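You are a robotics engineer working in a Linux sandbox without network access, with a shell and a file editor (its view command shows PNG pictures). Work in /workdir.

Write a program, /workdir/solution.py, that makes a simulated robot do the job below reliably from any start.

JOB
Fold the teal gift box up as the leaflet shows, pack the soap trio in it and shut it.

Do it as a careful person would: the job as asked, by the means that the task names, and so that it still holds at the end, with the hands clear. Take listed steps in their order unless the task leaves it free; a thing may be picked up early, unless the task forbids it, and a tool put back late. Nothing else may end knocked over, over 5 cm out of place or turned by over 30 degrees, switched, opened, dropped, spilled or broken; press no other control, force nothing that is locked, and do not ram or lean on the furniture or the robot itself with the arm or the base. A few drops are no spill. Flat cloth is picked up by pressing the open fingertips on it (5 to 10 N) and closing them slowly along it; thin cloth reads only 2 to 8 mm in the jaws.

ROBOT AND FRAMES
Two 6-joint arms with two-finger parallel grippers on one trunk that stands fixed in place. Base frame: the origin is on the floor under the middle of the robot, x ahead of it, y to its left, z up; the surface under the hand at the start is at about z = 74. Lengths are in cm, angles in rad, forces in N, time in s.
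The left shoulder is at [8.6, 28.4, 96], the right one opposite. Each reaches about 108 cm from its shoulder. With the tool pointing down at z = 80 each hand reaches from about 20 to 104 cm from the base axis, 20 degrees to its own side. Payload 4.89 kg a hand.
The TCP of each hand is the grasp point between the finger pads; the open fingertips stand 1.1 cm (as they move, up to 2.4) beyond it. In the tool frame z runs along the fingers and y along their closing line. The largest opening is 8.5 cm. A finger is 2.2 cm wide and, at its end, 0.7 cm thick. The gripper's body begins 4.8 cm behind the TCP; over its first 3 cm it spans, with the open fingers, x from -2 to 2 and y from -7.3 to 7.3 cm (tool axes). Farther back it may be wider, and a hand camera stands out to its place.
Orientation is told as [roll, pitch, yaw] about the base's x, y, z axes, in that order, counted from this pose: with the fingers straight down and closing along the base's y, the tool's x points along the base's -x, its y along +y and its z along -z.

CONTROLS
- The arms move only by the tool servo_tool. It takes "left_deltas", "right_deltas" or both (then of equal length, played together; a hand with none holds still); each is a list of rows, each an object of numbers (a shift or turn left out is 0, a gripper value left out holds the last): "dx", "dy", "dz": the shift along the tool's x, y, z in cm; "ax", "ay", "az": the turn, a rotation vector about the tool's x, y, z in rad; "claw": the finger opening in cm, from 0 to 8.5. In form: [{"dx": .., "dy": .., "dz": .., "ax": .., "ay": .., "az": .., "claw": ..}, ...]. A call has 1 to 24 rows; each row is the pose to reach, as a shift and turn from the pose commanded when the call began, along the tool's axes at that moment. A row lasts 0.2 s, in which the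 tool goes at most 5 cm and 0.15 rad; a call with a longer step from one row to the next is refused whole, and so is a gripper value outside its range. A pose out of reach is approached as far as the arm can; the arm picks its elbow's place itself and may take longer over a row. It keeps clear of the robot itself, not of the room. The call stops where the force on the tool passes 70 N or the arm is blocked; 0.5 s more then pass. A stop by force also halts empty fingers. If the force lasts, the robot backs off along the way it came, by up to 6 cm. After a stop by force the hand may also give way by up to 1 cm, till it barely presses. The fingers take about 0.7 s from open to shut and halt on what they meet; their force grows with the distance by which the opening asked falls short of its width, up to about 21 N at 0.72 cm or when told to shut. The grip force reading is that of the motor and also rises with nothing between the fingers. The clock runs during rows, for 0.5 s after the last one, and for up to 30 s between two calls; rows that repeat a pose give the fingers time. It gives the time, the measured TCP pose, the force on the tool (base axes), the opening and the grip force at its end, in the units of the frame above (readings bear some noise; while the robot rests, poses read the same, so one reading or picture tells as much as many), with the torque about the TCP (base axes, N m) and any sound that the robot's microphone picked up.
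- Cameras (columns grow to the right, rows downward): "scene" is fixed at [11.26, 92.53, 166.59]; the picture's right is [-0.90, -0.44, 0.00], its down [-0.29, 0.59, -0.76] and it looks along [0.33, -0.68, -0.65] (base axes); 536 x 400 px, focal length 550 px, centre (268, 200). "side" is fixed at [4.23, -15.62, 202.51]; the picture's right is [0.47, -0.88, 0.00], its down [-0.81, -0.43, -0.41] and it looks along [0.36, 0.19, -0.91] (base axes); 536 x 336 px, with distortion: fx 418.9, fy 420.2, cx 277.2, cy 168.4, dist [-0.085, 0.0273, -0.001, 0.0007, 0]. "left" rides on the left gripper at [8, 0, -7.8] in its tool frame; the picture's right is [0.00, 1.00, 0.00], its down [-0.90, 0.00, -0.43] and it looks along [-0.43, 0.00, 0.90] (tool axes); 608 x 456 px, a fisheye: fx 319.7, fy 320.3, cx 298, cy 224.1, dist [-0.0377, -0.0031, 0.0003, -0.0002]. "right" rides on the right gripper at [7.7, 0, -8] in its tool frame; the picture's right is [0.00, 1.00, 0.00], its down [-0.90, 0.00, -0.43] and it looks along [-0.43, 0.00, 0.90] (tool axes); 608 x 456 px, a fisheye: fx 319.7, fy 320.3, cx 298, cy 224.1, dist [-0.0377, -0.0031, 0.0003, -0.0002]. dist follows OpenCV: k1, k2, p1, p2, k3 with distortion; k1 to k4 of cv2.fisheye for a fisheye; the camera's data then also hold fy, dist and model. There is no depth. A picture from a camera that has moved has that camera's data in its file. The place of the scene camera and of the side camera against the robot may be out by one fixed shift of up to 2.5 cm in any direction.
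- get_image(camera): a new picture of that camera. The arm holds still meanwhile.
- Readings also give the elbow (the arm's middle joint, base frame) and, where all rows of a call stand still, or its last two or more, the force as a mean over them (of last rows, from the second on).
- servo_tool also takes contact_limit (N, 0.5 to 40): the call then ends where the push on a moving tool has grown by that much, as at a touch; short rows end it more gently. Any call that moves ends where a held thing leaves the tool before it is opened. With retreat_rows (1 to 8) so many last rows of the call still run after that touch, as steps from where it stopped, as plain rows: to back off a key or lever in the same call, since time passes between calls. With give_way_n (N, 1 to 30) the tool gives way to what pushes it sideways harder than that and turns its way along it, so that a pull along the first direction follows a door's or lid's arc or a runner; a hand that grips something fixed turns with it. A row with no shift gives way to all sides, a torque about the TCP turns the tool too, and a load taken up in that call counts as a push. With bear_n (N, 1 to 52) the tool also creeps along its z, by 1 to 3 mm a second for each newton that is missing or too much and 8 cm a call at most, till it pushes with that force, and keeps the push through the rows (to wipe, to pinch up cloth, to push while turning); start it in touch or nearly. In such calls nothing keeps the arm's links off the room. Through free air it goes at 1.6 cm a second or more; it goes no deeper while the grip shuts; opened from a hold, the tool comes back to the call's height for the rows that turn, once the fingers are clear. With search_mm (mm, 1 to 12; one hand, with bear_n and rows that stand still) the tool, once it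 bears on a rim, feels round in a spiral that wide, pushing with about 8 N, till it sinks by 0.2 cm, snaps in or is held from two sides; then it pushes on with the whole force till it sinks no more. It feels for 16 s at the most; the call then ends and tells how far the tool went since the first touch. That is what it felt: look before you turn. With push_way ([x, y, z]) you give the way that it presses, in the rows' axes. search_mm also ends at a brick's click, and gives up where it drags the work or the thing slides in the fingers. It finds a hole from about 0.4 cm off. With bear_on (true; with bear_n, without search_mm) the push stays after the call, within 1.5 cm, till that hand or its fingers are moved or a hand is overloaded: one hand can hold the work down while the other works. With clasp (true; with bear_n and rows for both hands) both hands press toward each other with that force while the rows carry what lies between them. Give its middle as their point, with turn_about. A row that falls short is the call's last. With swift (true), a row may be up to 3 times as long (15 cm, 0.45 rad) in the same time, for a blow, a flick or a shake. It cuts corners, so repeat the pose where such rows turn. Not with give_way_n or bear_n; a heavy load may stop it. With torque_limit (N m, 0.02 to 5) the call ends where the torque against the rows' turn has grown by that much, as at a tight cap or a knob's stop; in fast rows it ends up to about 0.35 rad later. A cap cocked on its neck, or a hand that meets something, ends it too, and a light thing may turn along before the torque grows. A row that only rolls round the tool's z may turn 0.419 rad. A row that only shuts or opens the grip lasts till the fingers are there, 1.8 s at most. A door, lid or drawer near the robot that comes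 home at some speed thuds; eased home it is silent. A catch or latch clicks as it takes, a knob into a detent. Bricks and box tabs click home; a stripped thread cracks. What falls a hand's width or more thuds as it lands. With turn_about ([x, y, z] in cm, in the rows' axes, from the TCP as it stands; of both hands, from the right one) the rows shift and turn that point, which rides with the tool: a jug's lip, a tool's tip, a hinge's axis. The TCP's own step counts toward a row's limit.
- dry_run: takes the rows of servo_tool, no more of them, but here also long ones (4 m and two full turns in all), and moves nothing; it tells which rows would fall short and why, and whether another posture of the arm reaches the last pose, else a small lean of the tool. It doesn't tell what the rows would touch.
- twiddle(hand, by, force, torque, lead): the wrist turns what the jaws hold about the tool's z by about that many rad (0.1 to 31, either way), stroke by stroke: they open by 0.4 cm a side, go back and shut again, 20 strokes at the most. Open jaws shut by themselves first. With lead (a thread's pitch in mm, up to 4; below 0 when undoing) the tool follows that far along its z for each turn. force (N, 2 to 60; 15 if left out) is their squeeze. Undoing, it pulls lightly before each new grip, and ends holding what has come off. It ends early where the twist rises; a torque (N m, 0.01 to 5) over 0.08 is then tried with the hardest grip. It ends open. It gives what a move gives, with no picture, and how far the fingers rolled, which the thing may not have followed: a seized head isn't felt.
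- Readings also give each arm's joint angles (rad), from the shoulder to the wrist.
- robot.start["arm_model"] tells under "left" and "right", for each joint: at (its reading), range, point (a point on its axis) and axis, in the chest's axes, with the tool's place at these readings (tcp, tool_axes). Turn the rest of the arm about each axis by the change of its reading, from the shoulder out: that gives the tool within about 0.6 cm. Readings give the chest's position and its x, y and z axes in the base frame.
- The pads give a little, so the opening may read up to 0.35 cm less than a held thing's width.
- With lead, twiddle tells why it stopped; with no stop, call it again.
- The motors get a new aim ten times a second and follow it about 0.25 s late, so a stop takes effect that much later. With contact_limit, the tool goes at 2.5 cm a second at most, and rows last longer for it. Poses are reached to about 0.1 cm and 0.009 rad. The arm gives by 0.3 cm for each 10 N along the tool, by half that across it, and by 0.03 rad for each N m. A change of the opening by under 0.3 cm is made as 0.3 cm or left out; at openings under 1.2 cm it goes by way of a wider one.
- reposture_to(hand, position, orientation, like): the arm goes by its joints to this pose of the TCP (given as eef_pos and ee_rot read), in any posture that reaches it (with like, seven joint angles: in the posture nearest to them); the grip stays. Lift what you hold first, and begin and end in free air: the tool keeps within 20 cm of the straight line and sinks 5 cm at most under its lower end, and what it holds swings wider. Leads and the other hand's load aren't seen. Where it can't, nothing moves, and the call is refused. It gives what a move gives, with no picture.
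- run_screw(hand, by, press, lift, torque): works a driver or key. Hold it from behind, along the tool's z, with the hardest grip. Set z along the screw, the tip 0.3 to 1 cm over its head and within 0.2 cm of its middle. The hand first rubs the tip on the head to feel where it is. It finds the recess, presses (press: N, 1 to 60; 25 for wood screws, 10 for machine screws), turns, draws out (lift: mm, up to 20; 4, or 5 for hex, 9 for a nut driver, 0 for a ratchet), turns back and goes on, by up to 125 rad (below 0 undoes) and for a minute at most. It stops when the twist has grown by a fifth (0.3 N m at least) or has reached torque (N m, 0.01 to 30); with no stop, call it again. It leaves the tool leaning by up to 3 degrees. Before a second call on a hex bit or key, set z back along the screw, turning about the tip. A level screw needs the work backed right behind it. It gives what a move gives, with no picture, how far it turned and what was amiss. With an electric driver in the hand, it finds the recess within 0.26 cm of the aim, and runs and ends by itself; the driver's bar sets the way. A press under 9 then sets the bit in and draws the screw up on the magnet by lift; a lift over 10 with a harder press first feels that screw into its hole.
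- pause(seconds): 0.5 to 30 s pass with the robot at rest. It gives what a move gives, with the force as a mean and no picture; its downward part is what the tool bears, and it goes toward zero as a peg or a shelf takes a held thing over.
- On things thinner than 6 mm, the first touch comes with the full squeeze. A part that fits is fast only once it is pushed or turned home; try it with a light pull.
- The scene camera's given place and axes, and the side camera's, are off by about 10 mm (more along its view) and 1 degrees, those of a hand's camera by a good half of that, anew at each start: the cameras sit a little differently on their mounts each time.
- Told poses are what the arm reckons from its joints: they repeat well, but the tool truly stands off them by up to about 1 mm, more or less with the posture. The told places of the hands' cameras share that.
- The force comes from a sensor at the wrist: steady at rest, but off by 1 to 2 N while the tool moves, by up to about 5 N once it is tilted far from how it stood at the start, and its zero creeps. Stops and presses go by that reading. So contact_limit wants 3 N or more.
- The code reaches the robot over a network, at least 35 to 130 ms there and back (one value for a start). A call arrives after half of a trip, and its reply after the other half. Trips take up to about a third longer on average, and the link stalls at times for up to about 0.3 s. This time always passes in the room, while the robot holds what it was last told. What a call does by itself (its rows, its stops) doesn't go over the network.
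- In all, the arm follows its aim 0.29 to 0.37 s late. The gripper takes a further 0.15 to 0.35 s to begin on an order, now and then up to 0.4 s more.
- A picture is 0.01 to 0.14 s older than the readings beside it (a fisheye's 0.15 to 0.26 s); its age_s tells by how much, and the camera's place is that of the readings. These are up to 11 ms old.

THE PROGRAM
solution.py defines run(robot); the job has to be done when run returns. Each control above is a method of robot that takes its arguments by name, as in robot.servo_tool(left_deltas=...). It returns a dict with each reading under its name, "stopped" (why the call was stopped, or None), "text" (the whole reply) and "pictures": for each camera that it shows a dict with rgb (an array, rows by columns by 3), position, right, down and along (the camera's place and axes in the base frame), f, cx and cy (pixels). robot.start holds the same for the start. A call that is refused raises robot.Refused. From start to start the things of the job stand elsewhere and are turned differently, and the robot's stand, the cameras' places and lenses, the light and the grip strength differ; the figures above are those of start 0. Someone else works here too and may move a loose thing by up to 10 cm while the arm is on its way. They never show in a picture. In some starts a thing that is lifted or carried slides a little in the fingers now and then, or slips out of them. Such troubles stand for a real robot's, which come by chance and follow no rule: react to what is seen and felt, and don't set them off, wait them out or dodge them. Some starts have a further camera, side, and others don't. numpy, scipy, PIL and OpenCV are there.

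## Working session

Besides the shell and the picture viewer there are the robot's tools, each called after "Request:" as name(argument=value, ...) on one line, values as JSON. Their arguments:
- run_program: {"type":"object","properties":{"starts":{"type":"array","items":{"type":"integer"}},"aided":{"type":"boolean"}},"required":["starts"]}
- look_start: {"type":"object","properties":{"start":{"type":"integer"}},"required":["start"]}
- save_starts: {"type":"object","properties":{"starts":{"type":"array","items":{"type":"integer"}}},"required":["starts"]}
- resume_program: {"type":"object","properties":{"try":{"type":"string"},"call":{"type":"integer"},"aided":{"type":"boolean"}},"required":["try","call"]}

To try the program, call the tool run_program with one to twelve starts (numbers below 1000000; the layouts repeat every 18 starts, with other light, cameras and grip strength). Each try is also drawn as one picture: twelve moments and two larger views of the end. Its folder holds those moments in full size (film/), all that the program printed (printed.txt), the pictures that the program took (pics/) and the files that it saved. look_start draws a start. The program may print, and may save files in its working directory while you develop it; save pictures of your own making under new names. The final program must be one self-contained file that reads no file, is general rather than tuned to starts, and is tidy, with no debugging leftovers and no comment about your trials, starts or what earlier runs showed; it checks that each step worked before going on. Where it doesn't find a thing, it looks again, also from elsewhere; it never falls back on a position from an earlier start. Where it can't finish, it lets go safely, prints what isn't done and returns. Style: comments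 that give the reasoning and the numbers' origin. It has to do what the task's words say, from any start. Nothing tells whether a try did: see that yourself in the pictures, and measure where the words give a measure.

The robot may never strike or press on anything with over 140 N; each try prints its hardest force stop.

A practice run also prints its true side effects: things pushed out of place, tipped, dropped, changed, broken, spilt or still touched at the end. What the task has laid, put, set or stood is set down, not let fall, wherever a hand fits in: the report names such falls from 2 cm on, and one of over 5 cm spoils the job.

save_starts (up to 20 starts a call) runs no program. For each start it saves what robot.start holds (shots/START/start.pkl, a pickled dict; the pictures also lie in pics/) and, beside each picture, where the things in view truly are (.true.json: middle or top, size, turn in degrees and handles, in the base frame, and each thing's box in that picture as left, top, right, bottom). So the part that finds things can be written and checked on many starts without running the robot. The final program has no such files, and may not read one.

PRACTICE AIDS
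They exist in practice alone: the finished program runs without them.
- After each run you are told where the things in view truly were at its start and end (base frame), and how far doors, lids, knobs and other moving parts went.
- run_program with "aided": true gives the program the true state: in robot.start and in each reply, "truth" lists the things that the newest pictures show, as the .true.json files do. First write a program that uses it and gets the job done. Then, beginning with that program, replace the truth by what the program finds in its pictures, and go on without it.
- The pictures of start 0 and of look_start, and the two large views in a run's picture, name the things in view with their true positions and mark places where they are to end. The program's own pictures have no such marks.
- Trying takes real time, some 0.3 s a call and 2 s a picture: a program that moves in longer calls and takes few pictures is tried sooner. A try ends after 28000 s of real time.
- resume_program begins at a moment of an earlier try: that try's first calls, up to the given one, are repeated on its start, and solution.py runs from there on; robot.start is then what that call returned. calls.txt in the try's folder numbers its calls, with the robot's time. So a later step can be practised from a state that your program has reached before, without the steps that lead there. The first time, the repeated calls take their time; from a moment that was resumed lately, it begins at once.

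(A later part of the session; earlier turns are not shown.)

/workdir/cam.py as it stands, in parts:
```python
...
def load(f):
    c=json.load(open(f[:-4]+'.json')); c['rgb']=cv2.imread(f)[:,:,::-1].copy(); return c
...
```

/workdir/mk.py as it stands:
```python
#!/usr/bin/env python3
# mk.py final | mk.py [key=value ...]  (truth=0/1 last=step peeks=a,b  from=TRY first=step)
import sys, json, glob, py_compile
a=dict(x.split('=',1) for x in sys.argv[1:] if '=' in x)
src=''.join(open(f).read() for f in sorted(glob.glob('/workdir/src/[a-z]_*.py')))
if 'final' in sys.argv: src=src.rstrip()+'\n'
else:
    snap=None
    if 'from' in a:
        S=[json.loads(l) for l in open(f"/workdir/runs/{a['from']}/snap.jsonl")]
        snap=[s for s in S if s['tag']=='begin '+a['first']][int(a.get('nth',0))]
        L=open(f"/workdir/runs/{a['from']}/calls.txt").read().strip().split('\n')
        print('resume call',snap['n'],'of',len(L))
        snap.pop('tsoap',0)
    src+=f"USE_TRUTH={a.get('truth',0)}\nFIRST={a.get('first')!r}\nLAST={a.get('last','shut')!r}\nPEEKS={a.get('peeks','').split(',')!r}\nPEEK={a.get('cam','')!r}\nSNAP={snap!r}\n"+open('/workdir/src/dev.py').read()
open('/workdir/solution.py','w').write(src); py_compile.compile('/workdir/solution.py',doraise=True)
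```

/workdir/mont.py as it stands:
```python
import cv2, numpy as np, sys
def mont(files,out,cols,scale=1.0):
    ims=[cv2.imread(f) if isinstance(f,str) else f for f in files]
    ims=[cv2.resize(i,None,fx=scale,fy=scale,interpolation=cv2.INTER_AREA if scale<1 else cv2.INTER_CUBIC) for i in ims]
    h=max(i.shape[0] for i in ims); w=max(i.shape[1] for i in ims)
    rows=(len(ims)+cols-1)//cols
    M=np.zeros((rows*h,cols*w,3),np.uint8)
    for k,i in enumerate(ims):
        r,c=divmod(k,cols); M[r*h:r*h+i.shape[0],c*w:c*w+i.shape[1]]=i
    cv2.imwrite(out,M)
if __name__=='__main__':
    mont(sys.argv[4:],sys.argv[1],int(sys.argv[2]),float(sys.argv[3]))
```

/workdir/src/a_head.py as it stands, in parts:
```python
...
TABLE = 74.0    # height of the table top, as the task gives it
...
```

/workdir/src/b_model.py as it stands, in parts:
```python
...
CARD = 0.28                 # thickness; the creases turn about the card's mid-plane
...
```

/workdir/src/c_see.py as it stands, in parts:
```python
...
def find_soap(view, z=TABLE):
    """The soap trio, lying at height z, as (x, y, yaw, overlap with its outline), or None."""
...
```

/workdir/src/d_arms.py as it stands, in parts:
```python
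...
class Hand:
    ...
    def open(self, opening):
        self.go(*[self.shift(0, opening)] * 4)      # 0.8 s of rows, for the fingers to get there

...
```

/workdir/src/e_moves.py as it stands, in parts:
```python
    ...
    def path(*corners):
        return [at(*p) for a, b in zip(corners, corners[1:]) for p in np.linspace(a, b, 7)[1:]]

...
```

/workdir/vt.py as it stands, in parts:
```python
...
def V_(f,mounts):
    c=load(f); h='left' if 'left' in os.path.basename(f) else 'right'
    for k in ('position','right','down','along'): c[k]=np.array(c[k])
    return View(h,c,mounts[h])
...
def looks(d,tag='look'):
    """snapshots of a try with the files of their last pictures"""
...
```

View /workdir/runs/059_start1/film.png

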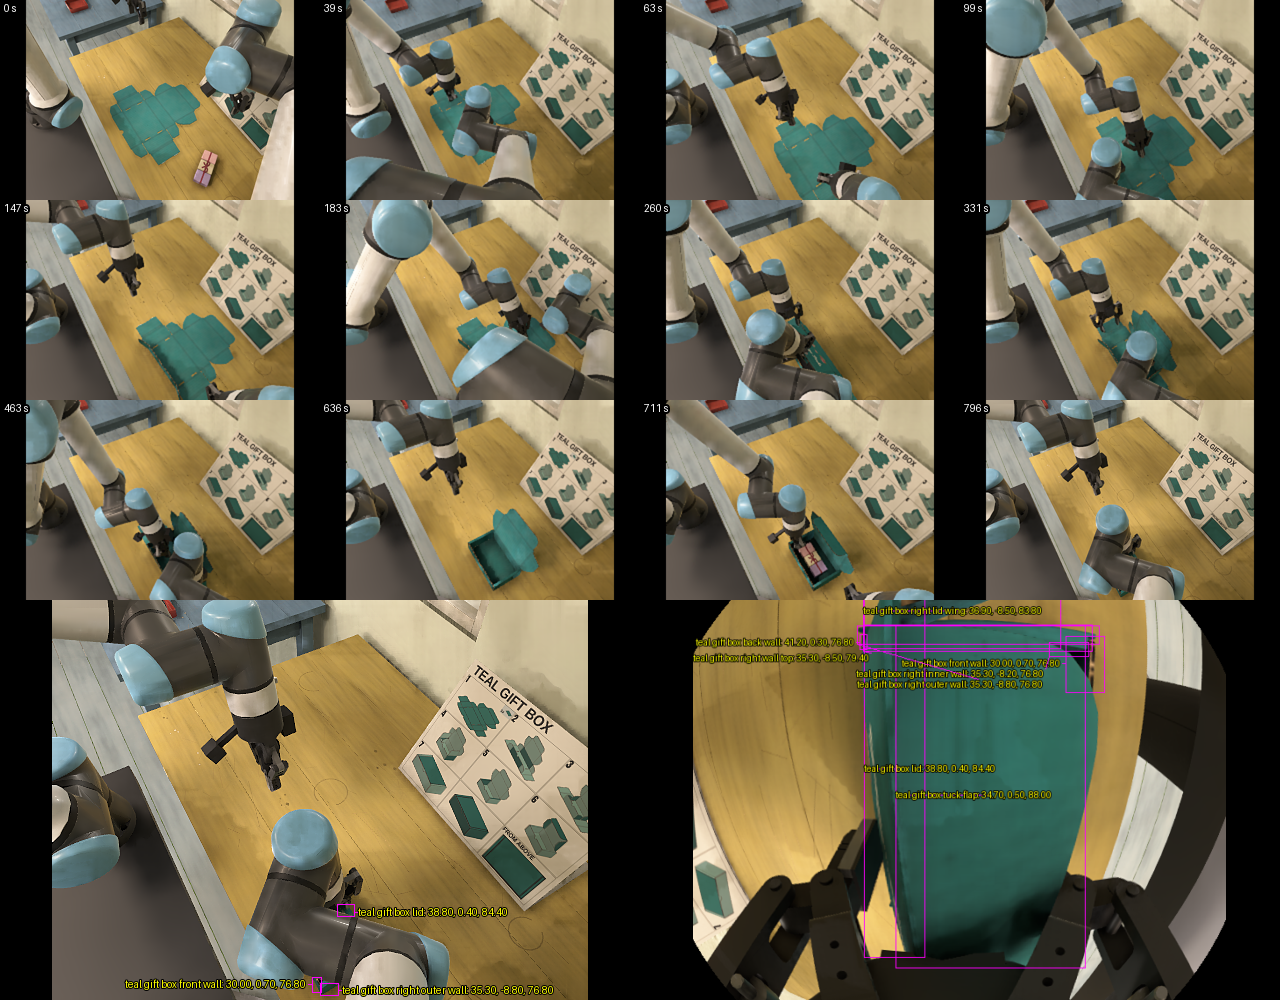

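```bash
cd /workdir && grep -E "heard" runs/058_start1/log.txt | cut -c1-200; ls -la --time-style=full-iso runs/056_*/film.png runs/055*/film.png | cut -c30-; ls runs/056_start7; cat runs/056_start7/printed.txt | head -40 | cut -c1-200; grep -n -i -E "slip|left the tool|thud" runs/05[0-6]_*/log.txt runs/05[0-6]_*/printed.txt runs/05[0-6]*/calls.txt 2>/dev/null | cut -c1-220 | head
```

```text
  [254] roll_side_wall:817 r p=[ 9.01 -1.31  4.15] F=[-1.4 -1.   0.9] w=3.04 ['heard: click, click'] 
  [300] roll_side_wall:817 l p=[ 9.09 -1.27  4.1 ] F=[-2.2 -0.  -0.3] w=3.04 ['heard: click, click'] 
966 1970-01-01 00:00:00.000000000 +0000 runs/055_start1/film.png
774 1970-01-01 00:00:00.000000000 +0000 runs/056_start11/film.png
949 1970-01-01 00:00:00.000000000 +0000 runs/056_start17/film.png
707 1970-01-01 00:00:00.000000000 +0000 runs/056_start6/film.png
506 1970-01-01 00:00:00.000000000 +0000 runs/056_start7/film.png
calls.txt
film
film.png
log.txt
pics
printed.txt
solution.py
truth.jsonl
Traceback (most recent call last):
  File "solution.py", line 857, in run
    bear(g,h,[(q,Q@R)],12,-Z,step=.8,turn=.05); g.show('drag',[h]); shot(g,'dragged',('right',))
    ~~~~^^^^^^^^^^^^^^^^^^^^^^^^^^^^^^^^^^^^^^
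  File "solution.py", line 169, in bear
    return g.go(h,*ways,bear_n=float(np.clip(n+b,1,52)),push_way=fl(R.T@way),bear_on=True,**kw)
           ~~~~^^^^^^^^^^^^^^^^^^^^^^^^^^^^^^^^^^^^^^^^^^^^^^^^^^^^^^^^^^^^^^^^^^^^^^^^^^^^^^^^
  File "solution.py", line 104, in go
    return s.play({h:s.path(h,ways,step,turn)},**kw)
           ~~~~~~^^^^^^^^^^^^^^^^^^^^^^^^^^^^^^^^^^^
  File "solution.py", line 91, in play
    return s.play({h:t[min(k,len(t)-1):] for h,t in tracks.items()},again+1,**kw)
           ~~~~~~^^^^^^^^^^^^^^^^^^^^^^^^^^^^^^^^^^^^^^^^^^^^^^^^^^^^^^^^^^^^^^^^
  File "solution.py", line 82, in play
    s.r=s.robot.servo_tool(**args,**kw); s.n+=1
        ~~~~~~~~~~~~~~~~~~^^^^^^^^^^^^^
Refused: row 1 steps farther than a row can; nothing moved
runs/052_start1/log.txt:12:   STOP stopped in row 3 (left hand): the held thing left the tool; the commanded pose is now the measured one
runs/052_start1/log.txt:18:stopped in row 3 (left hand): the held thing left the tool; the commanded pose is now the measured one
runs/056_start11/log.txt:11:   STOP stopped in row 3 (left hand): the held thing left the tool; the commanded pose is now the measured one
runs/056_start7/log.txt:7:   STOP stopped in row 5 (left hand): the held thing left the tool; the commanded pose is now the measured one
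```

```bash
cd /workdir && grep -E "====|SEEN|TRUTH|confirm|span" runs/058_start1/log.txt | cut -c1-200; sed -n '/==== front/,/==== handle/p' runs/058_start1/log.txt | cut -c1-150
```

```text
==== prepare
[54] t=73 SEEN  (40.28 0.22 -88.8)  agree 0.97 soap [ 43.02 -29.57 179.17   0.95]
      TRUTH  (40.21 0.33 -88.8)  tilt 0 soap ([43.1, -29.5, 75.4], 180.0)
span (np.float64(23.0), np.float64(72.5)) mounts {'left': array([-0.18, -0.28,  0.  ,  0.41, -0.21,  0.01]), 'right': array([ 0.29,  0.83, -0.39, -1.01,  0.2 , -0.15])}
==== front
[60] confirm (40.28 0.17 -88.8)  truth (40.22 0.32 -88.8) 
[94] t=149 SEEN  (41.00 0.14 -86.7) front=87 agree 0.92 soap [ 42.99 -29.63  -0.66   0.96]
      TRUTH  (40.95 0.29 -86.5) front=88 Lfe=-18 Rfe=-18 tilt 0 soap ([43.1, -29.5, 75.4], 180.0)
==== handle
[110] confirm (40.33 -0.18 -89.0) fr truth (40.28 -0.02 -88.8) fr
[128] t=210 SEEN  (40.32 -0.13 -88.9) front=88 tuck=63 Lfe=-18 Rfe=-18 agree 0.95 soap [ 43.01 -29.65 179.19   0.95]
      TRUTH  (40.28 0.00 -88.8) front=88 Lfe=-18 Rfe=-18 tilt 0 soap ([43.1, -29.5, 75.4], 180.0)
==== back
[134] confirm (40.33 -0.17 -88.9) fr truth (40.28 -0.00 -88.8) fr
[166] t=298 SEEN  (40.29 0.03 -89.3) front=88 back=87 lid=2 Lfe=-18 Rfe=-18 agree 0.84 soap [ 43.02 -29.61 179.59   0.96]
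      TRUTH  (40.27 0.13 -89.1) front=88 tuck=2 Lfe=-18 Lbe=-16 Rfe=-18 Rbe=-16 tilt 0 soap ([43.1, -29.5, 75.4], 180.0)
==== right ears
[172] confirm (40.30 -0.01 -89.2) fr truth (40.25 0.15 -89.3) fro
[187] t=345 SEEN  (40.34 0.04 -89.2) front=83 back=80 tuck=2 Lfe=-18 Lbe=-16 Rfe=87 Rbe=86 agree 0.89 soap [ 43.01 -29.6   -0.91   0.95]
      TRUTH  (40.30 0.13 -89.4) front=88 back=88 tuck=2 Lfe=-18 Lbe=-16 Rfe=88 Rbe=88 tilt 0 soap ([43.1, -29.5, 75.4], 180.0)
==== left ears
[193] confirm (40.35 0.02 -89.2) fro truth (40.27 0.13 -89.3) fro
[208] t=394 SEEN  (40.34 0.02 -89.2) front=81 back=80 tuck=2 Lfe=87 Lbe=90 Rfe=88 Rbe=88 agree 0.84 soap [ 42.99 -29.61  -1.02   0.96]
      TRUTH  (40.30 0.13 -89.4) front=83 back=80 tuck=2 Lfe=88 Lbe=91 Rfe=88 Rbe=88 tilt 0 soap ([43.1, -29.5, 75.4], 180.0)
==== square
[219] t=418 SEEN  (40.35 0.07 -91.0) front=81 back=85 tuck=2 Lfe=88 Lbe=91 Rfe=88 Rbe=88 agree 0.88 soap [ 43.03 -29.62  -0.78   0.96]
      TRUTH  (40.33 0.17 -90.9) front=83 back=80 tuck=2 Lfe=88 Lbe=91 Rfe=88 Rbe=88 tilt 0 soap ([43.1, -29.5, 75.4], 180.0)
==== right wall
[225] confirm (40.35 0.01 -91.0) fro truth (40.34 0.18 -90.9) fro
[265] t=507 SEEN  (40.28 0.00 -91.5) front=83 back=80 tuck=2 Lfe=88 Lbe=91 Rfe=88 Rbe=88 Ro=90 Rt=96 Ri=92 agree 0.56 soap [  43.    -29.6  -180.37    0.96]
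      TRUTH  (40.37 0.07 -90.9) front=84 back=85 tuck=2 Lfe=88 Lbe=91 Rfe=90 Rbe=90 Ro=90 Rt=93 Ri=87 tilt 0 soap ([43.1, -29.5, 75.4], 180.0)
==== left wall
[271] confirm (40.22 0.12 -91.7) fro truth (40.37 0.15 -91.2) fro
[311] t=598 SEEN  (39.58 0.15 -90.8) front=84 back=85 tuck=2 Lfe=88 Lbe=91 Lo=89 Lt=94 Li=93 Rfe=90 Rbe=90 Ro=90 Rt=93 Ri=87 agree 0.61 soap [ 43.01 -29.58 179.49   0.96]
      TRUTH  (40.47 0.20 -90.9) front=88 back=88 tuck=2 Lfe=90 Lbe=90 Lo=90 Lt=90 Li=89 Rfe=90 Rbe=90 Ro=90 Rt=95 Ri=86 tilt 0 soap ([43.1, -29.5, 75.4], 180.0)
==== lid back
[317] confirm (40.31 0.09 -91.4) fro truth (40.43 0.10 -91.0) fro
[328] t=628 SEEN  (40.45 -0.02 -91.2) front=88 back=88 lid=-19 tuck=2 Lfe=90 Lbe=90 Lo=90 Lt=90 Li=89 Rfe=90 Rbe=90 Ro=90 Rt=95 Ri=86 agree 0.88 soap [ 43.   -29.6   -0.5    0.96]
      TRUTH  (40.47 0.10 -90.9) front=89 back=89 tuck=-5 Lfe=90 Lbe=90 Lo=90 Lt=92 Li=89 Rfe=90 Rbe=90 Ro=90 Rt=95 Ri=86 tilt 0 soap ([43.1, -29.5, 75.4], 180.0)
==== soap
    log('====',n); j.peek=n in PEEKS; j.snap('begin '+n); f()
==== front
  [55] pin:570 l p=[0.38 3.94 9.82] F=[1.2 0.6 0.6] w=0.0  
  [56] pin:571 l p=[0.48 4.11 3.46] F=[-0.4 -0.6  0.1] w=0.0  
  [57] pin:574 l p=[0.37 4.06 2.9 ] F=[ 0.4  0.3 -0.7] w=0.0  
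  [58] pin:575 l p=[0.42 4.08 2.81] F=[ 1.9 -9.  43.7] w=0.0  
[60] confirm (40.28 0.17 -88.8)  truth (40.22 0.32 -88.8) 
  [61] bend_front_wall:655 r p=[  9.99 -12.87   9.97] F=[-0.3  0.5  0.9] w=0.0  
  [62] scoop:622 r p=[  2.64 -12.84   8.34] F=[ 0.3 -0.5 -0.2] w=0.0  
  [63] scoop:624 r p=[  2.76 -12.86   2.83] F=[ 0.2 -0.1  0.6] w=0.0  
  [64] scoop:628 r p=[  2.74 -12.89   2.41] F=[-0.3  0.2 -0.6] w=0.0  stopped in row 7 (right hand): the force on the tool changed by as much as was a
  [65] scoop:632 r p=[  2.67 -12.07   2.41] F=[ 0.4 -3.4  4.9] w=0.0  
  [66] scoop:639 r p=[  2.68 -12.03   2.41] F=[ -1.1 -13.6   7.3] w=0.0  
  [67] scoop:639 r p=[  2.68 -11.98   2.4 ] F=[  0.2 -16.6   8.3] w=0.0  
  [68] scoop:639 r p=[  2.7  -11.84   2.39] F=[  0.9 -17.9   9. ] w=0.0  
  [69] scoop:639 r p=[  2.71 -11.8    2.39] F=[  0.3 -20.5   9.4] w=0.0  
  [70] scoop:639 r p=[  2.72 -11.76   2.41] F=[  0.4 -21.1   9.6] w=0.0  
  [71] scoop:639 r p=[  2.74 -11.67   2.42] F=[  1.3 -23.2  10.4] w=0.0  
  [72] scoop:642 r p=[ 2.7  -9.38  6.06] F=[-0.5 -0.5 -0.8] w=0.0  
  [73] scoop:646 r p=[ 2.69 -9.45  8.04] F=[-0.2 -0.2 -1. ] w=0.0  
  [74] scoop:622 r p=[  2.7  -12.71   8.27] F=[-0.1  0.4 -0.5] w=0.0  
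  [75] scoop:624 r p=[  2.65 -12.83   2.92] F=[ 0.1 -0.9  0.5] w=0.0  
  [76] scoop:632 r p=[  2.72 -12.15   2.4 ] F=[ 0.4 -1.5  3.2] w=0.0  
  [77] scoop:639 r p=[  2.74 -11.85   2.41] F=[-0.3 -1.5  3.1] w=0.0  
  [78] scoop:639 r p=[  2.71 -11.49   2.38] F=[ 0.3 -1.9  2.6] w=0.0  
  [79] scoop:639 r p=[  2.72 -11.46   2.38] F=[ -1.1 -12.    5.7] w=0.0  
  [80] scoop:639 r p=[  2.74 -11.43   2.43] F=[ -0.6 -19.5   6.9] w=0.0  
  [81] scoop:639 r p=[  2.74 -11.42   2.44] F=[  0.7 -23.7  10. ] w=0.0  
  [82] scoop:639 r p=[  2.77 -11.19   2.4 ] F=[  1.4 -19.9  11.5] w=0.0  
  [83] scoop:639 r p=[  2.77 -11.17   2.41] F=[  0.9 -23.7  10.8] w=0.0  
  [84] scoop:639 r p=[  2.77 -11.16   2.41] F=[  1.6 -27.7  12.1] w=0.0  
  [85] scoop:642 r p=[ 2.71 -8.9   6.06] F=[ 0.7 -6.7  2.2] w=0.0  
  [86] bend_front_wall:668 r p=[ 3.12 -2.49  4.78] F=[ -0.4 -12.6  13.4] w=0.0  
  [88] bend_front_wall:670 r p=[ 16.08 -10.    13.99] F=[ 0.   0.8 -1.7] w=0.0  
  [89] unpin:584 l p=[0.46 4.01 8.97] F=[ 0.3  0.5 -0.8] w=0.0  
  [90] pictures:923 l p=[22.06 -2.88 23.01] F=[-0.9  0.4  0.6] w=0.0 r p=[22.07 -3.05 22.93] F=[ 0.3  1.  -1. ] w=0.0  
[94] t=149 SEEN  (41.00 0.14 -86.7) front=87 agree 0.92 soap [ 42.99 -29.63  -0.66   0.96]
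      TRUTH  (40.95 0.29 -86.5) front=88 Lfe=-18 Rfe=-18 tilt 0 soap ([43.1, -29.5, 75.4], 180.0)
==== handle
```

```bash
cd /workdir && python3 - <<'E'
import json,glob
for s in range(18):
    N={}
    for f in glob.glob(f'shots/{s}/**/*.true.json',recursive=True):
        t=json.load(open(f)); t=t['things'] if isinstance(t,dict) else t
        N.update({x['name']:x for x in t})
    g=lambda n:(N[n]['centre'][:2],N[n]['yaw']) if n in N else None
    print(s,g('teal gift box'),g('soap trio'),g('leaflet'))
E
grep -l "shut" runs/0[45]*/log.txt; cat > t.py <<'E'
from vt import *
L=looks('runs/059_start1')
for s in L:
    print(s['step'],[os.path.basename(f) for f in s['files']],s['tsoap'] and (s['tsoap']['centre'],s['tsoap']['yaw']))
    for f in s['files']:
        v=V_(f,s['mounts']); print('   ',v.hand,np.array(find_soap(v,TABLE+CARD)))
E
python3 t.py; ls runs/059_start1/pics | head -30
```

```text
0 ([36.2, 11.1], -74.0) ([38.7, -21.2], 115.0) ([76.9, 11.1], -79.0)
1 ([39.3, 22.1], -88.0) ([49.3, -8.7], -147.0) ([81.5, 4.7], -91.0)
2 ([31.6, 16.9], -99.0) ([42.2, -14.7], 129.0) ([78.1, 14.4], -90.0)
3 ([34.5, 9.0], -108.0) ([44.5, -20.2], -88.0) ([74.5, 20.4], -86.0)
4 ([37.4, 13.7], -102.0) ([40.7, -26.1], 121.0) ([86.0, 3.6], -92.0)
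5 ([33.2, 17.2], -87.0) ([31.6, -17.4], -171.0) ([76.7, 8.9], -91.0)
6 ([77.3, 11.4], -69.0) ([81.0, -21.4], -41.0) None
7 ([42.8, 21.1], -15.0) ([34.3, -10.8], -141.0) ([74.7, 9.3], -87.0)
8 ([67.3, 10.7], -133.0) ([62.0, -16.8], -141.0) None
9 ([36.3, 21.9], -64.0) ([41.3, -13.3], -110.0) ([75.9, 16.0], -97.0)
10 ([37.4, 15.5], -50.0) ([28.7, -15.0], -106.0) ([76.7, 13.0], -92.0)
11 ([31.5, 12.4], -97.0) ([41.8, -17.0], 92.0) ([72.3, 18.8], -79.0)
12 ([39.0, 10.3], -74.0) ([53.6, -15.5], -149.0) ([85.1, 19.0], -83.0)
13 ([38.1, 16.4], -96.0) ([63.5, -7.1], -12.0) None
14 ([42.5, 16.5], -122.0) ([54.9, -9.7], -3.0) ([79.9, 13.9], -90.0)
15 ([49.0, 21.1], -41.0) ([56.2, -27.8], -109.0) ([86.7, 16.2], -91.0)
16 ([44.3, 18.9], -124.0) ([56.5, -22.8], -163.0) ([81.4, 3.4], -89.0)
17 ([37.8, 12.1], -124.0) ([46.7, -15.9], -94.0) None
runs/059_start1/log.txt
soap ['379_right.png', '393_left.png'] ([40.2, 0.3, 75.7], -91.0)
    right [  42.85  -29.54 -179.99    0.96]
    left [40.37 -0.75 88.74  0.9 ]
tuck ['401_right.png', '414_left.png'] ([40.3, 0.2, 75.7], -91.0)
    right [40.3   0.9  88.55  0.95]
    left [40.39 -0.83 89.26  0.89]
right wing ['423_right.png', '432_left.png'] ([40.8, 0.5, 75.7], -90.0)
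    right [40.38  1.   89.01  0.94]
    left [40.93 -0.74 90.76  0.9 ]
left wing ['441_left.png', '450_left.png'] ([40.8, 0.6, 75.7], -90.0)
    left [40.8  -0.62 90.23  0.92]
    left [40.89 -0.45 91.4   0.9 ]
376_right.json
376_right.png
379_right.json
379_right.png
393_left.json
393_left.png
395_right.json
395_right.png
401_right.json
401_right.png
414_left.json
414_left.png
416_right.json
416_right.png
423_right.json
423_right.png
432_left.json
432_left.png
434_right.json
434_right.png
441_left.json
441_left.png
450_left.json
450_left.png
452_right.json
452_right.png
```

```bash
cd /workdir && ./mk.py
```

```text
(no output)
```

Request:
run_program(starts=[1,6,7,11], aided=true)

```text
start 1: the program ran to its end; ended at 696 s after 360 calls; force stops 0; side effects: soap trio is still touched; picture: runs/060_start1/film.png
truly, at the start (base frame, cm): teal gift box middle [39.3, 22.1, 74.1], turned -88.0 degrees; soap trio middle [49.3, -8.7, 75.4], turned -147.0 degrees; teal gift box inside top [39.7, 22.1, 74.3], turned -88.0 degrees; teal gift box right lid wing middle [56.1, 12.5, 74.1], turned to 0.0 degrees (shut 90.0, open 0.0); teal gift box right back ear middle [47.8, 10.9, 74.1], turned to 0.0 degrees (shut 90.0, open 0.0); leaflet middle [81.5, 4.7, 87.3], turned -91.0 degrees; teal gift box left lid wing middle [55.5, 32.7, 74.1], turned to 0.0 degrees (shut 90.0, open 0.0); teal gift box left back ear middle [47.1, 33.8, 74.1], turned to 0.0 degrees (shut 90.0, open 0.0); teal gift box left inner wall middle [38.8, 40.0, 74.1], turned to 0.0 degrees (shut 90.0, open 0.0); teal gift box right inner wall middle [39.8, 4.2, 74.1], turned to 0.0 degrees (shut 90.0, open 0.0); teal gift box right wall top middle [39.7, 7.2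, 74.1], turned to 0.0 degrees (shut 90.0, open 0.0); teal gift box left wall top middle [38.8, 37.1, 74.1], turned to 0.0 degrees (shut 90.0, open 0.0); teal gift box right outer wall middle [39.6, 10.1, 74.1], turned to -0.0 degrees (shut 90.0, open 0.0); teal gift box left outer wall middle [38.9, 34.1, 74.1], turned to -0.0 degrees (shut 90.0, open 0.0); teal gift box lid middle [55.7, 22.6, 74.1], turned to -0.0 degrees (shut 90.0, open 0.0); teal gift box back wall middle [47.6, 22.4, 74.1], turned to -0.0 degrees (shut 90.0, open 0.0)
truly, at the end (base frame, cm): teal gift box middle [40.1, 17.5, 74.1], turned -93.0 degrees; soap trio middle [39.5, 14.6, 81.0], turned -94.0 degrees; teal gift box inside top [40.5, 17.4, 74.3], turned -93.0 degrees; teal gift box right wall top middle [39.5, 8.5, 79.4], turned to 94.8 degrees (shut 90.0, open 0.0); teal gift box right inner wall middle [39.5, 8.8, 76.8], turned to 85.6 degrees (shut 90.0, open 0.0); teal gift box front wall middle [34.4, 17.8, 76.8], turned to 89.4 degrees (shut 90.0, open 0.0); teal gift box right outer wall middle [39.5, 8.1, 76.8], turned to 89.5 degrees (shut 90.0, open 0.0); teal gift box lid middle [47.5, 17.0, 84.6], turned to -18.7 degrees (shut 90.0, open 0.0); teal gift box right front ear middle [36.3, 8.7, 76.7], turned to 89.5 degrees (shut 90.0, open 0.0); teal gift box back wall middle [45.7, 17.1, 76.8], turned to 89.6 degrees (shut 90.0, open 0.0); teal gift box right lid wing middle [47.0, 6.9, 84.8], turned to 0.2 degrees (shut 90.0, open 0.0); teal gift box left wall top middle [40.6, 26.5, 79.4], turned to 94.4 degrees (shut 90.0, open 0.0); teal gift box left inner wall middle [40.6, 26.2, 76.8], turned to 86.0 degrees (shut 90.0, open 0.0); teal gift box left outer wall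 middle [40.6, 26.8, 76.8], turned to 89.5 degrees (shut 90.0, open 0.0); teal gift box left front ear middle [37.4, 26.7, 76.7], turned to 89.5 degrees (shut 90.0, open 0.0); teal gift box left back ear middle [43.8, 26.3, 76.7], turned to 89.5 degrees (shut 90.0, open 0.0)
truly, parts that move: teal gift box right lid wing turns from 90 (shut) to 0 (open) degrees: 0 at the start, 0 to 0.2 on the way, 0.2 at the end; teal gift box right back ear turns from 90 (shut) to 0 (open) degrees: 0 at the start, -32.4 to 154.9 on the way, 89.5 at the end; teal gift box left lid wing turns from 90 (shut) to 0 (open) degrees: 0 at the start, 0 to 0.3 on the way, 0.2 at the end; teal gift box left back ear turns from 90 (shut) to 0 (open) degrees: 0 at the start, -32.4 to 156 on the way, 89.5 at the end; teal gift box left inner wall turns from 90 (shut) to 0 (open) degrees: 0 at the start, -12.9 to 107 on the way, 86 at the end; teal gift box right inner wall turns from 90 (shut) to 0 (open) degrees: 0 at the start, -16.3 to 108.4 on the way, 85.6 at the end; teal gift box right wall top turns from 90 (shut) to 0 (open) degrees: 0 at the start, -0.3 to 120.1 on the way, 94.8 at the end; teal gift box left wall top turns from 90 (shut) to 0 (open) degrees: 0 at the start, -0.4 to 117.1 on the way, 94.4 at the end
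pack soap: the right arm fell short of its pose
FAILED Setback('the right arm fell short of its pose')
find box, set soap aside, slide box, calibrate, front wall, raise tuck flap, back wall, right ears, left ears, square walls, right side wall, left side wall, open lid, pack soap x2

start 6: the program ran to its end; ended at 909 s after 487 calls; force stops 0; side effects: none; picture: runs/060_start6/film.png
truly, at the start (base frame, cm): teal gift box middle [77.3, 11.4, 74.1], turned -69.0 degrees; soap trio middle [81.0, -21.4, 75.4], turned -41.0 degrees; teal gift box inside top [77.6, 11.5, 74.3], turned -69.0 degrees; teal gift box left inner wall middle [70.9, 28.1, 74.1], turned to 0.0 degrees (shut 90.0, open 0.0); teal gift box left wall top middle [71.9, 25.4, 74.1], turned to 0.0 degrees (shut 90.0, open 0.0); teal gift box left outer wall middle [73.0, 22.6, 74.1], turned to -0.0 degrees (shut 90.0, open 0.0); teal gift box left back ear middle [80.8, 25.0, 74.1], turned to 0.0 degrees (shut 90.0, open 0.0); teal gift box left front ear middle [65.6, 19.2, 74.1], turned to -0.0 degrees (shut 90.0, open 0.0); teal gift box left lid wing middle [89.1, 26.7, 74.1], turned to 0.0 degrees (shut 90.0, open 0.0); teal gift box right front ear middle [73.7, -2.3, 74.1], turned to -0.0 degrees (shut 90.0, open 0.0); teal gift box back wall middle [85.0, 14.3, 74.1], turned to -0.0 degrees (shut 90.0, open 0.0); teal gift box front wall middle [69.5, 8.4, 74.1], turned to 0.0 degrees (shut 90.0, open 0.0); teal gift box lid middle [92.6, 17.2, 74.1], turned to -0.0 degrees (shut 90.0, open 0.0)
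truly, at the end (base frame, cm): teal gift box middle [65.4, -10.6, 74.1], turned -92.0 degrees; soap trio middle [65.0, -10.3, 75.7], turned 88.0 degrees; teal gift box inside top [65.8, -10.6, 74.3], turned -92.0 degrees; teal gift box left lid wing middle [73.4, -0.8, 84.7], turned to 0.3 degrees (shut 90.0, open 0.0); teal gift box right lid wing middle [72.6, -21.0, 84.7], turned to 0.2 degrees (shut 90.0, open 0.0); teal gift box left wall top middle [65.7, -1.6, 79.5], turned to 78.1 degrees (shut 90.0, open 0.0); teal gift box right wall top middle [65.0, -19.6, 79.5], turned to 81.4 degrees (shut 90.0, open 0.0); teal gift box left outer wall middle [65.8, -1.3, 76.8], turned to 89.6 degrees (shut 90.0, open 0.0); teal gift box right outer wall middle [65.0, -20.0, 76.8], turned to 89.5 degrees (shut 90.0, open 0.0); teal gift box left front ear middle [62.5, -1.5, 76.7], turned to 89.5 degrees (shut 90.0, open 0.0); teal gift box right front ear middle [61.8, -19.5, 76.7], turned to 89.5 degrees (shut 90.0, open 0.0); teal gift box left inner wall middle [65.7, -2.0, 77.0], turned to 100.9 degrees (shut 90.0, open 0.0); teal gift box right inner wall middle [65.1, -19.3, 77.0], turned to 97.7 degrees (shut 90.0, open 0.0); teal gift box left back ear middle [68.9, -1.7, 76.7], turned to 89.5 degrees (shut 90.0, open 0.0); teal gift box right back ear middle [68.2, -19.7, 76.7], turned to 89.5 degrees (shut 90.0, open 0.0); teal gift box tuck flap middle [75.7, -11.0, 91.9], turned to -5.1 degrees (shut 90.0, open 0.0)
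truly, parts that move: teal gift box left inner wall turns from 90 (shut) to 0 (open) degrees: 0 at the start, 0 to 109.5 on the way, 100.9 at the end; teal gift box left wall top turns from 90 (shut) to 0 (open) degrees: 0 at the start, -0.4 to 86.2 on the way, 78.1 at the end; teal gift box left outer wall turns from 90 (shut) to 0 (open) degrees: -0 at the start, -6.3 to 90.4 on the way, 89.6 at the end; teal gift box left back ear turns from 90 (shut) to 0 (open) degrees: 0 at the start, -36 to 151.9 on the way, 89.5 at the end; teal gift box left front ear turns from 90 (shut) to 0 (open) degrees: -0 at the start, -41 to 157.9 on the way, 89.5 at the end; teal gift box left lid wing turns from 90 (shut) to 0 (open) degrees: 0 at the start, 0 to 0.3 on the way, 0.3 at the end; teal gift box right front ear turns from 90 (shut) to 0 (open) degrees: -0 at the start, -41 to 153.9 on the way, 89.5 at the end; teal gift box back wall turns from 90 (shut) to 0 (open) degrees: -0 at the start, -0 to 150.1 on the way, 89.4 at the end
tuck flap: the right arm fell short of its pose
tuck flap: the right arm fell short of its pose
tuck flap: the right arm fell short of its pose
tuck flap: the right arm fell short of its pose
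tuck flap: the right arm fell short of its pose
tuck flap: the right arm fell short of its pose
result tuck flap
find box, set soap aside, find soap, slide box x5, calibrate, front wall, raise tuck flap, back wall, right ears, left ears, square walls, right side wall, left side wall, open lid, pack soap, tuck flap x6

start 7: the program ran to its end; ended at 752 s after 443 calls; force stops 1, the hardest at 70 N; side effects: none; picture: runs/060_start7/film.png
truly, at the start (base frame, cm): teal gift box middle [42.8, 21.1, 74.1], turned -15.0 degrees; soap trio middle [34.3, -10.8, 75.4], turned -141.0 degrees; teal gift box inside top [42.9, 21.5, 74.3], turned -15.0 degrees; leaflet middle [74.7, 9.3, 87.3], turned -87.0 degrees; teal gift box right front ear middle [51.7, 10.2, 74.1], turned to -0.0 degrees (shut 90.0, open 0.0); teal gift box tuck flap middle [49.1, 44.5, 74.1], turned to -0.0 degrees (shut 90.0, open 0.0); teal gift box lid middle [47.0, 37.0, 74.1], turned to -0.0 degrees (shut 90.0, open 0.0); teal gift box right inner wall middle [60.1, 16.4, 74.1], turned to 0.0 degrees (shut 90.0, open 0.0); teal gift box right wall top middle [57.2, 17.2, 74.1], turned to 0.0 degrees (shut 90.0, open 0.0); teal gift box left lid wing middle [37.3, 39.7, 74.1], turned to 0.0 degrees (shut 90.0, open 0.0); teal gift box right lid wing middle [56.8, 34.4, 74.1], turned to 0.0 degrees (shut 90.0, open 0.0); teal gift box right outer wall middle [54.4, 18.0, 74.1], turned to -0.0 degrees (shut 90.0, open 0.0); teal gift box back wall middle [44.9, 29.1, 74.1], turned to -0.0 degrees (shut 90.0, open 0.0); teal gift box front wall middle [40.6, 13.1, 74.1], turned to 0.0 degrees (shut 90.0, open 0.0); teal gift box left back ear middle [33.8, 31.9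, 74.1], turned to 0.0 degrees (shut 90.0, open 0.0); teal gift box right back ear middle [56.0, 26.0, 74.1], turned to 0.0 degrees (shut 90.0, open 0.0)
truly, at the end (base frame, cm): teal gift box middle [33.5, -0.1, 74.1], turned -89.0 degrees; soap trio middle [37.7, -29.5, 75.4], turned 180.0 degrees; teal gift box inside top [33.9, -0.1, 74.3], turned -89.0 degrees; teal gift box left lid wing middle [39.8, 10.2, 85.0], turned to 0.2 degrees (shut 90.0, open 0.0); teal gift box right lid wing middle [40.2, -10.1, 85.0], turned to 0.2 degrees (shut 90.0, open 0.0); teal gift box right inner wall middle [33.7, -11.4, 79.6], turned to 63.2 degrees (shut 90.0, open 0.0); teal gift box right wall top middle [33.7, -13.5, 77.9], turned to 44.3 degrees (shut 90.0, open 0.0); teal gift box left inner wall middle [33.2, 17.8, 74.2], turned to 0.4 degrees (shut 90.0, open 0.0); teal gift box right outer wall middle [33.7, -11.5, 75.8], turned to 39.4 degrees (shut 90.0, open 0.0); teal gift box right front ear middle [30.3, -9.2, 76.8], turned to 87.9 degrees (shut 90.0, open 0.0); teal gift box left front ear middle [30.0, 8.9, 76.8], turned to 88.2 degrees (shut 90.0, open 0.0); teal gift box left wall top middle [33.2, 14.9, 74.2], turned to -0.4 degrees (shut 90.0, open 0.0); teal gift box tuck flap middle [40.6, 0.0, 92.7], turned to 1.4 degrees (shut 90.0, open 0.0); teal gift box right back ear middle [37.1, -9.4, 76.8], turned to 80.6 degrees (shut 90.0, open 0.0); teal gift box left back ear middle [36.7, 9.0, 76.8], turned to 89.2 degrees (shut 90.0, open 0.0); teal gift box left outer wall middle [33.3, 11.9, 74.2], turned to 0.1 degrees (shut 90.0, open 0.0)
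truly, parts that move: teal gift box right front ear turns from 90 (shut) to 0 (open) degrees: -0 at the start, -46.4 to 156.1 on the way, 87.9 at the end; teal gift box tuck flap turns from 90 (shut) to 0 (open) degrees: -0 at the start, -24.7 to 115 on the way, 1.4 at the end; teal gift box lid turns from 90 (shut) to 0 (open) degrees: -0 at the start, -7.5 to 5.2 on the way, -0.8 at the end; teal gift box right inner wall turns from 90 (shut) to 0 (open) degrees: 0 at the start, 0 to 110.8 on the way, 63.2 at the end; teal gift box right wall top turns from 90 (shut) to 0 (open) degrees: 0 at the start, -0.3 to 78.8 on the way, 44.3 at the end; teal gift box left lid wing turns from 90 (shut) to 0 (open) degrees: 0 at the start, 0 to 0.3 on the way, 0.2 at the end; teal gift box right lid wing turns from 90 (shut) to 0 (open) degrees: 0 at the start, 0 to 0.2 on the way, 0.2 at the end; teal gift box right outer wall turns from 90 (shut) to 0 (open) degrees: -0 at the start, -0.2 to 90.3 on the way, 39.4 at the end
slide box: stopped in row 2 (left hand): the force on the tool passed its limit at 70 N (the readings are from after the stop); the commanded pose is now the measured one
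left side wall: the fingers did not get astride the side wall
left side wall: the fingers did not get astride the side wall
left side wall: the fingers did not get astride the side wall
left side wall: the fingers did not get astride the side wall
left side wall: the fingers did not get astride the side wall
left side wall: the fingers did not get astride the side wall
result left side wall
find box, set soap aside, find soap, slide box x8, calibrate, front wall, raise tuck flap, back wall, right ears, left ears, square walls, right side wall x2, left side wall x6

start 11: the program ran to its end; ended at 833 s after 433 calls; force stops 0; side effects: none; picture: runs/060_start11/film.png
truly, at the start (base frame, cm): teal gift box middle [31.5, 12.4, 74.1], turned -97.0 degrees; soap trio middle [41.8, -17.0, 75.4], turned 92.0 degrees; teal gift box inside top [31.9, 12.3, 74.3], turned -97.0 degrees; teal gift box left lid wing middle [49.2, 20.4, 74.1], turned to 0.0 degrees (shut 90.0, open 0.0); teal gift box left back ear middle [41.0, 22.8, 74.1], turned to 0.0 degrees (shut 90.0, open 0.0); leaflet middle [72.3, 18.8, 87.3], turned -79.0 degrees; teal gift box right lid wing middle [46.7, 0.4, 74.1], turned to 0.0 degrees (shut 90.0, open 0.0); teal gift box left inner wall middle [33.7, 30.2, 74.1], turned to 0.0 degrees (shut 90.0, open 0.0); teal gift box left wall top middle [33.3, 27.3, 74.1], turned to 0.0 degrees (shut 90.0, open 0.0); teal gift box tuck flap middle [55.5, 9.5, 74.1], turned to -0.0 degrees (shut 90.0, open 0.0); teal gift box left outer wall middle [32.9, 24.3, 74.1], turned to -0.0 degrees (shut 90.0, open 0.0); teal gift box lid middle [47.8, 10.4, 74.1], turned to -0.0 degrees (shut 90.0, open 0.0); teal gift box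 right back ear middle [38.2, 0.0, 74.1], turned to 0.0 degrees (shut 90.0, open 0.0); teal gift box back wall middle [39.8, 11.4, 74.1], turned to -0.0 degrees (shut 90.0, open 0.0); teal gift box left front ear middle [24.8, 24.8, 74.1], turned to -0.0 degrees (shut 90.0, open 0.0)
truly, at the end (base frame, cm): teal gift box middle [34.4, -0.2, 74.1], turned -91.0 degrees; soap trio middle [34.3, -0.3, 75.7], turned 89.0 degrees; teal gift box inside top [34.8, -0.2, 74.3], turned -91.0 degrees; teal gift box left wall top middle [34.7, 8.8, 79.4], turned to 94.8 degrees (shut 90.0, open 0.0); teal gift box right wall top middle [34.2, -9.2, 79.5], turned to 86.2 degrees (shut 90.0, open 0.0); teal gift box left outer wall middle [34.7, 9.1, 76.8], turned to 89.5 degrees (shut 90.0, open 0.0); teal gift box left front ear middle [31.5, 8.9, 76.7], turned to 89.5 degrees (shut 90.0, open 0.0); teal gift box right outer wall middle [34.2, -9.6, 76.8], turned to 89.5 degrees (shut 90.0, open 0.0); teal gift box left inner wall middle [34.7, 8.5, 76.8], turned to 85.6 degrees (shut 90.0, open 0.0); teal gift box left lid wing middle [34.6, 7.6, 77.3], turned to 101.1 degrees (shut 90.0, open 0.0); teal gift box right inner wall middle [34.2, -8.9, 76.9], turned to 93.0 degrees (shut 90.0, open 0.0); teal gift box right lid wing middle [34.3, -8.2, 77.3], turned to 97.7 degrees (shut 90.0, open 0.0); teal gift box left back ear middle [37.8, 8.7, 76.6], turned to 89.5 degrees (shut 90.0, open 0.0); teal gift box right back ear middle [37.3, -9.3, 76.6], turned to 89.5 degrees (shut 90.0, open 0.0); teal gift box lid middle [34.5, -0.2, 79.2], turned to 91.2 degrees (shut 90.0, open 0.0); teal gift box front wall middle [28.8, -0.1, 76.8], turned to 89.3 degrees (shut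 90.0, open 0.0)
truly, parts that move: teal gift box left lid wing turns from 90 (shut) to 0 (open) degrees: 0 at the start, 0 to 172 on the way, 101.1 at the end; teal gift box left back ear turns from 90 (shut) to 0 (open) degrees: 0 at the start, -54.4 to 156.2 on the way, 89.5 at the end; teal gift box right lid wing turns from 90 (shut) to 0 (open) degrees: 0 at the start, 0 to 166.8 on the way, 97.7 at the end; teal gift box left inner wall turns from 90 (shut) to 0 (open) degrees: 0 at the start, -16.1 to 106.2 on the way, 85.6 at the end; teal gift box left wall top turns from 90 (shut) to 0 (open) degrees: 0 at the start, -0.3 to 120 on the way, 94.8 at the end; teal gift box tuck flap turns from 90 (shut) to 0 (open) degrees: -0 at the start, -27.4 to 119.3 on the way, 88.3 at the end; teal gift box left outer wall turns from 90 (shut) to 0 (open) degrees: -0 at the start, -3.2 to 90.4 on the way, 89.5 at the end; teal gift box lid turns from 90 (shut) to 0 (open) degrees: -0 at the start, -44.3 to 91.2 on the way, 91.2 at the end
result None
find box, set soap aside, slide box x2, calibrate, front wall, raise tuck flap, back wall, right ears, left ears, square walls, right side wall, left side wall, open lid, pack soap, tuck flap, right wing, left wing, shut lid
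```

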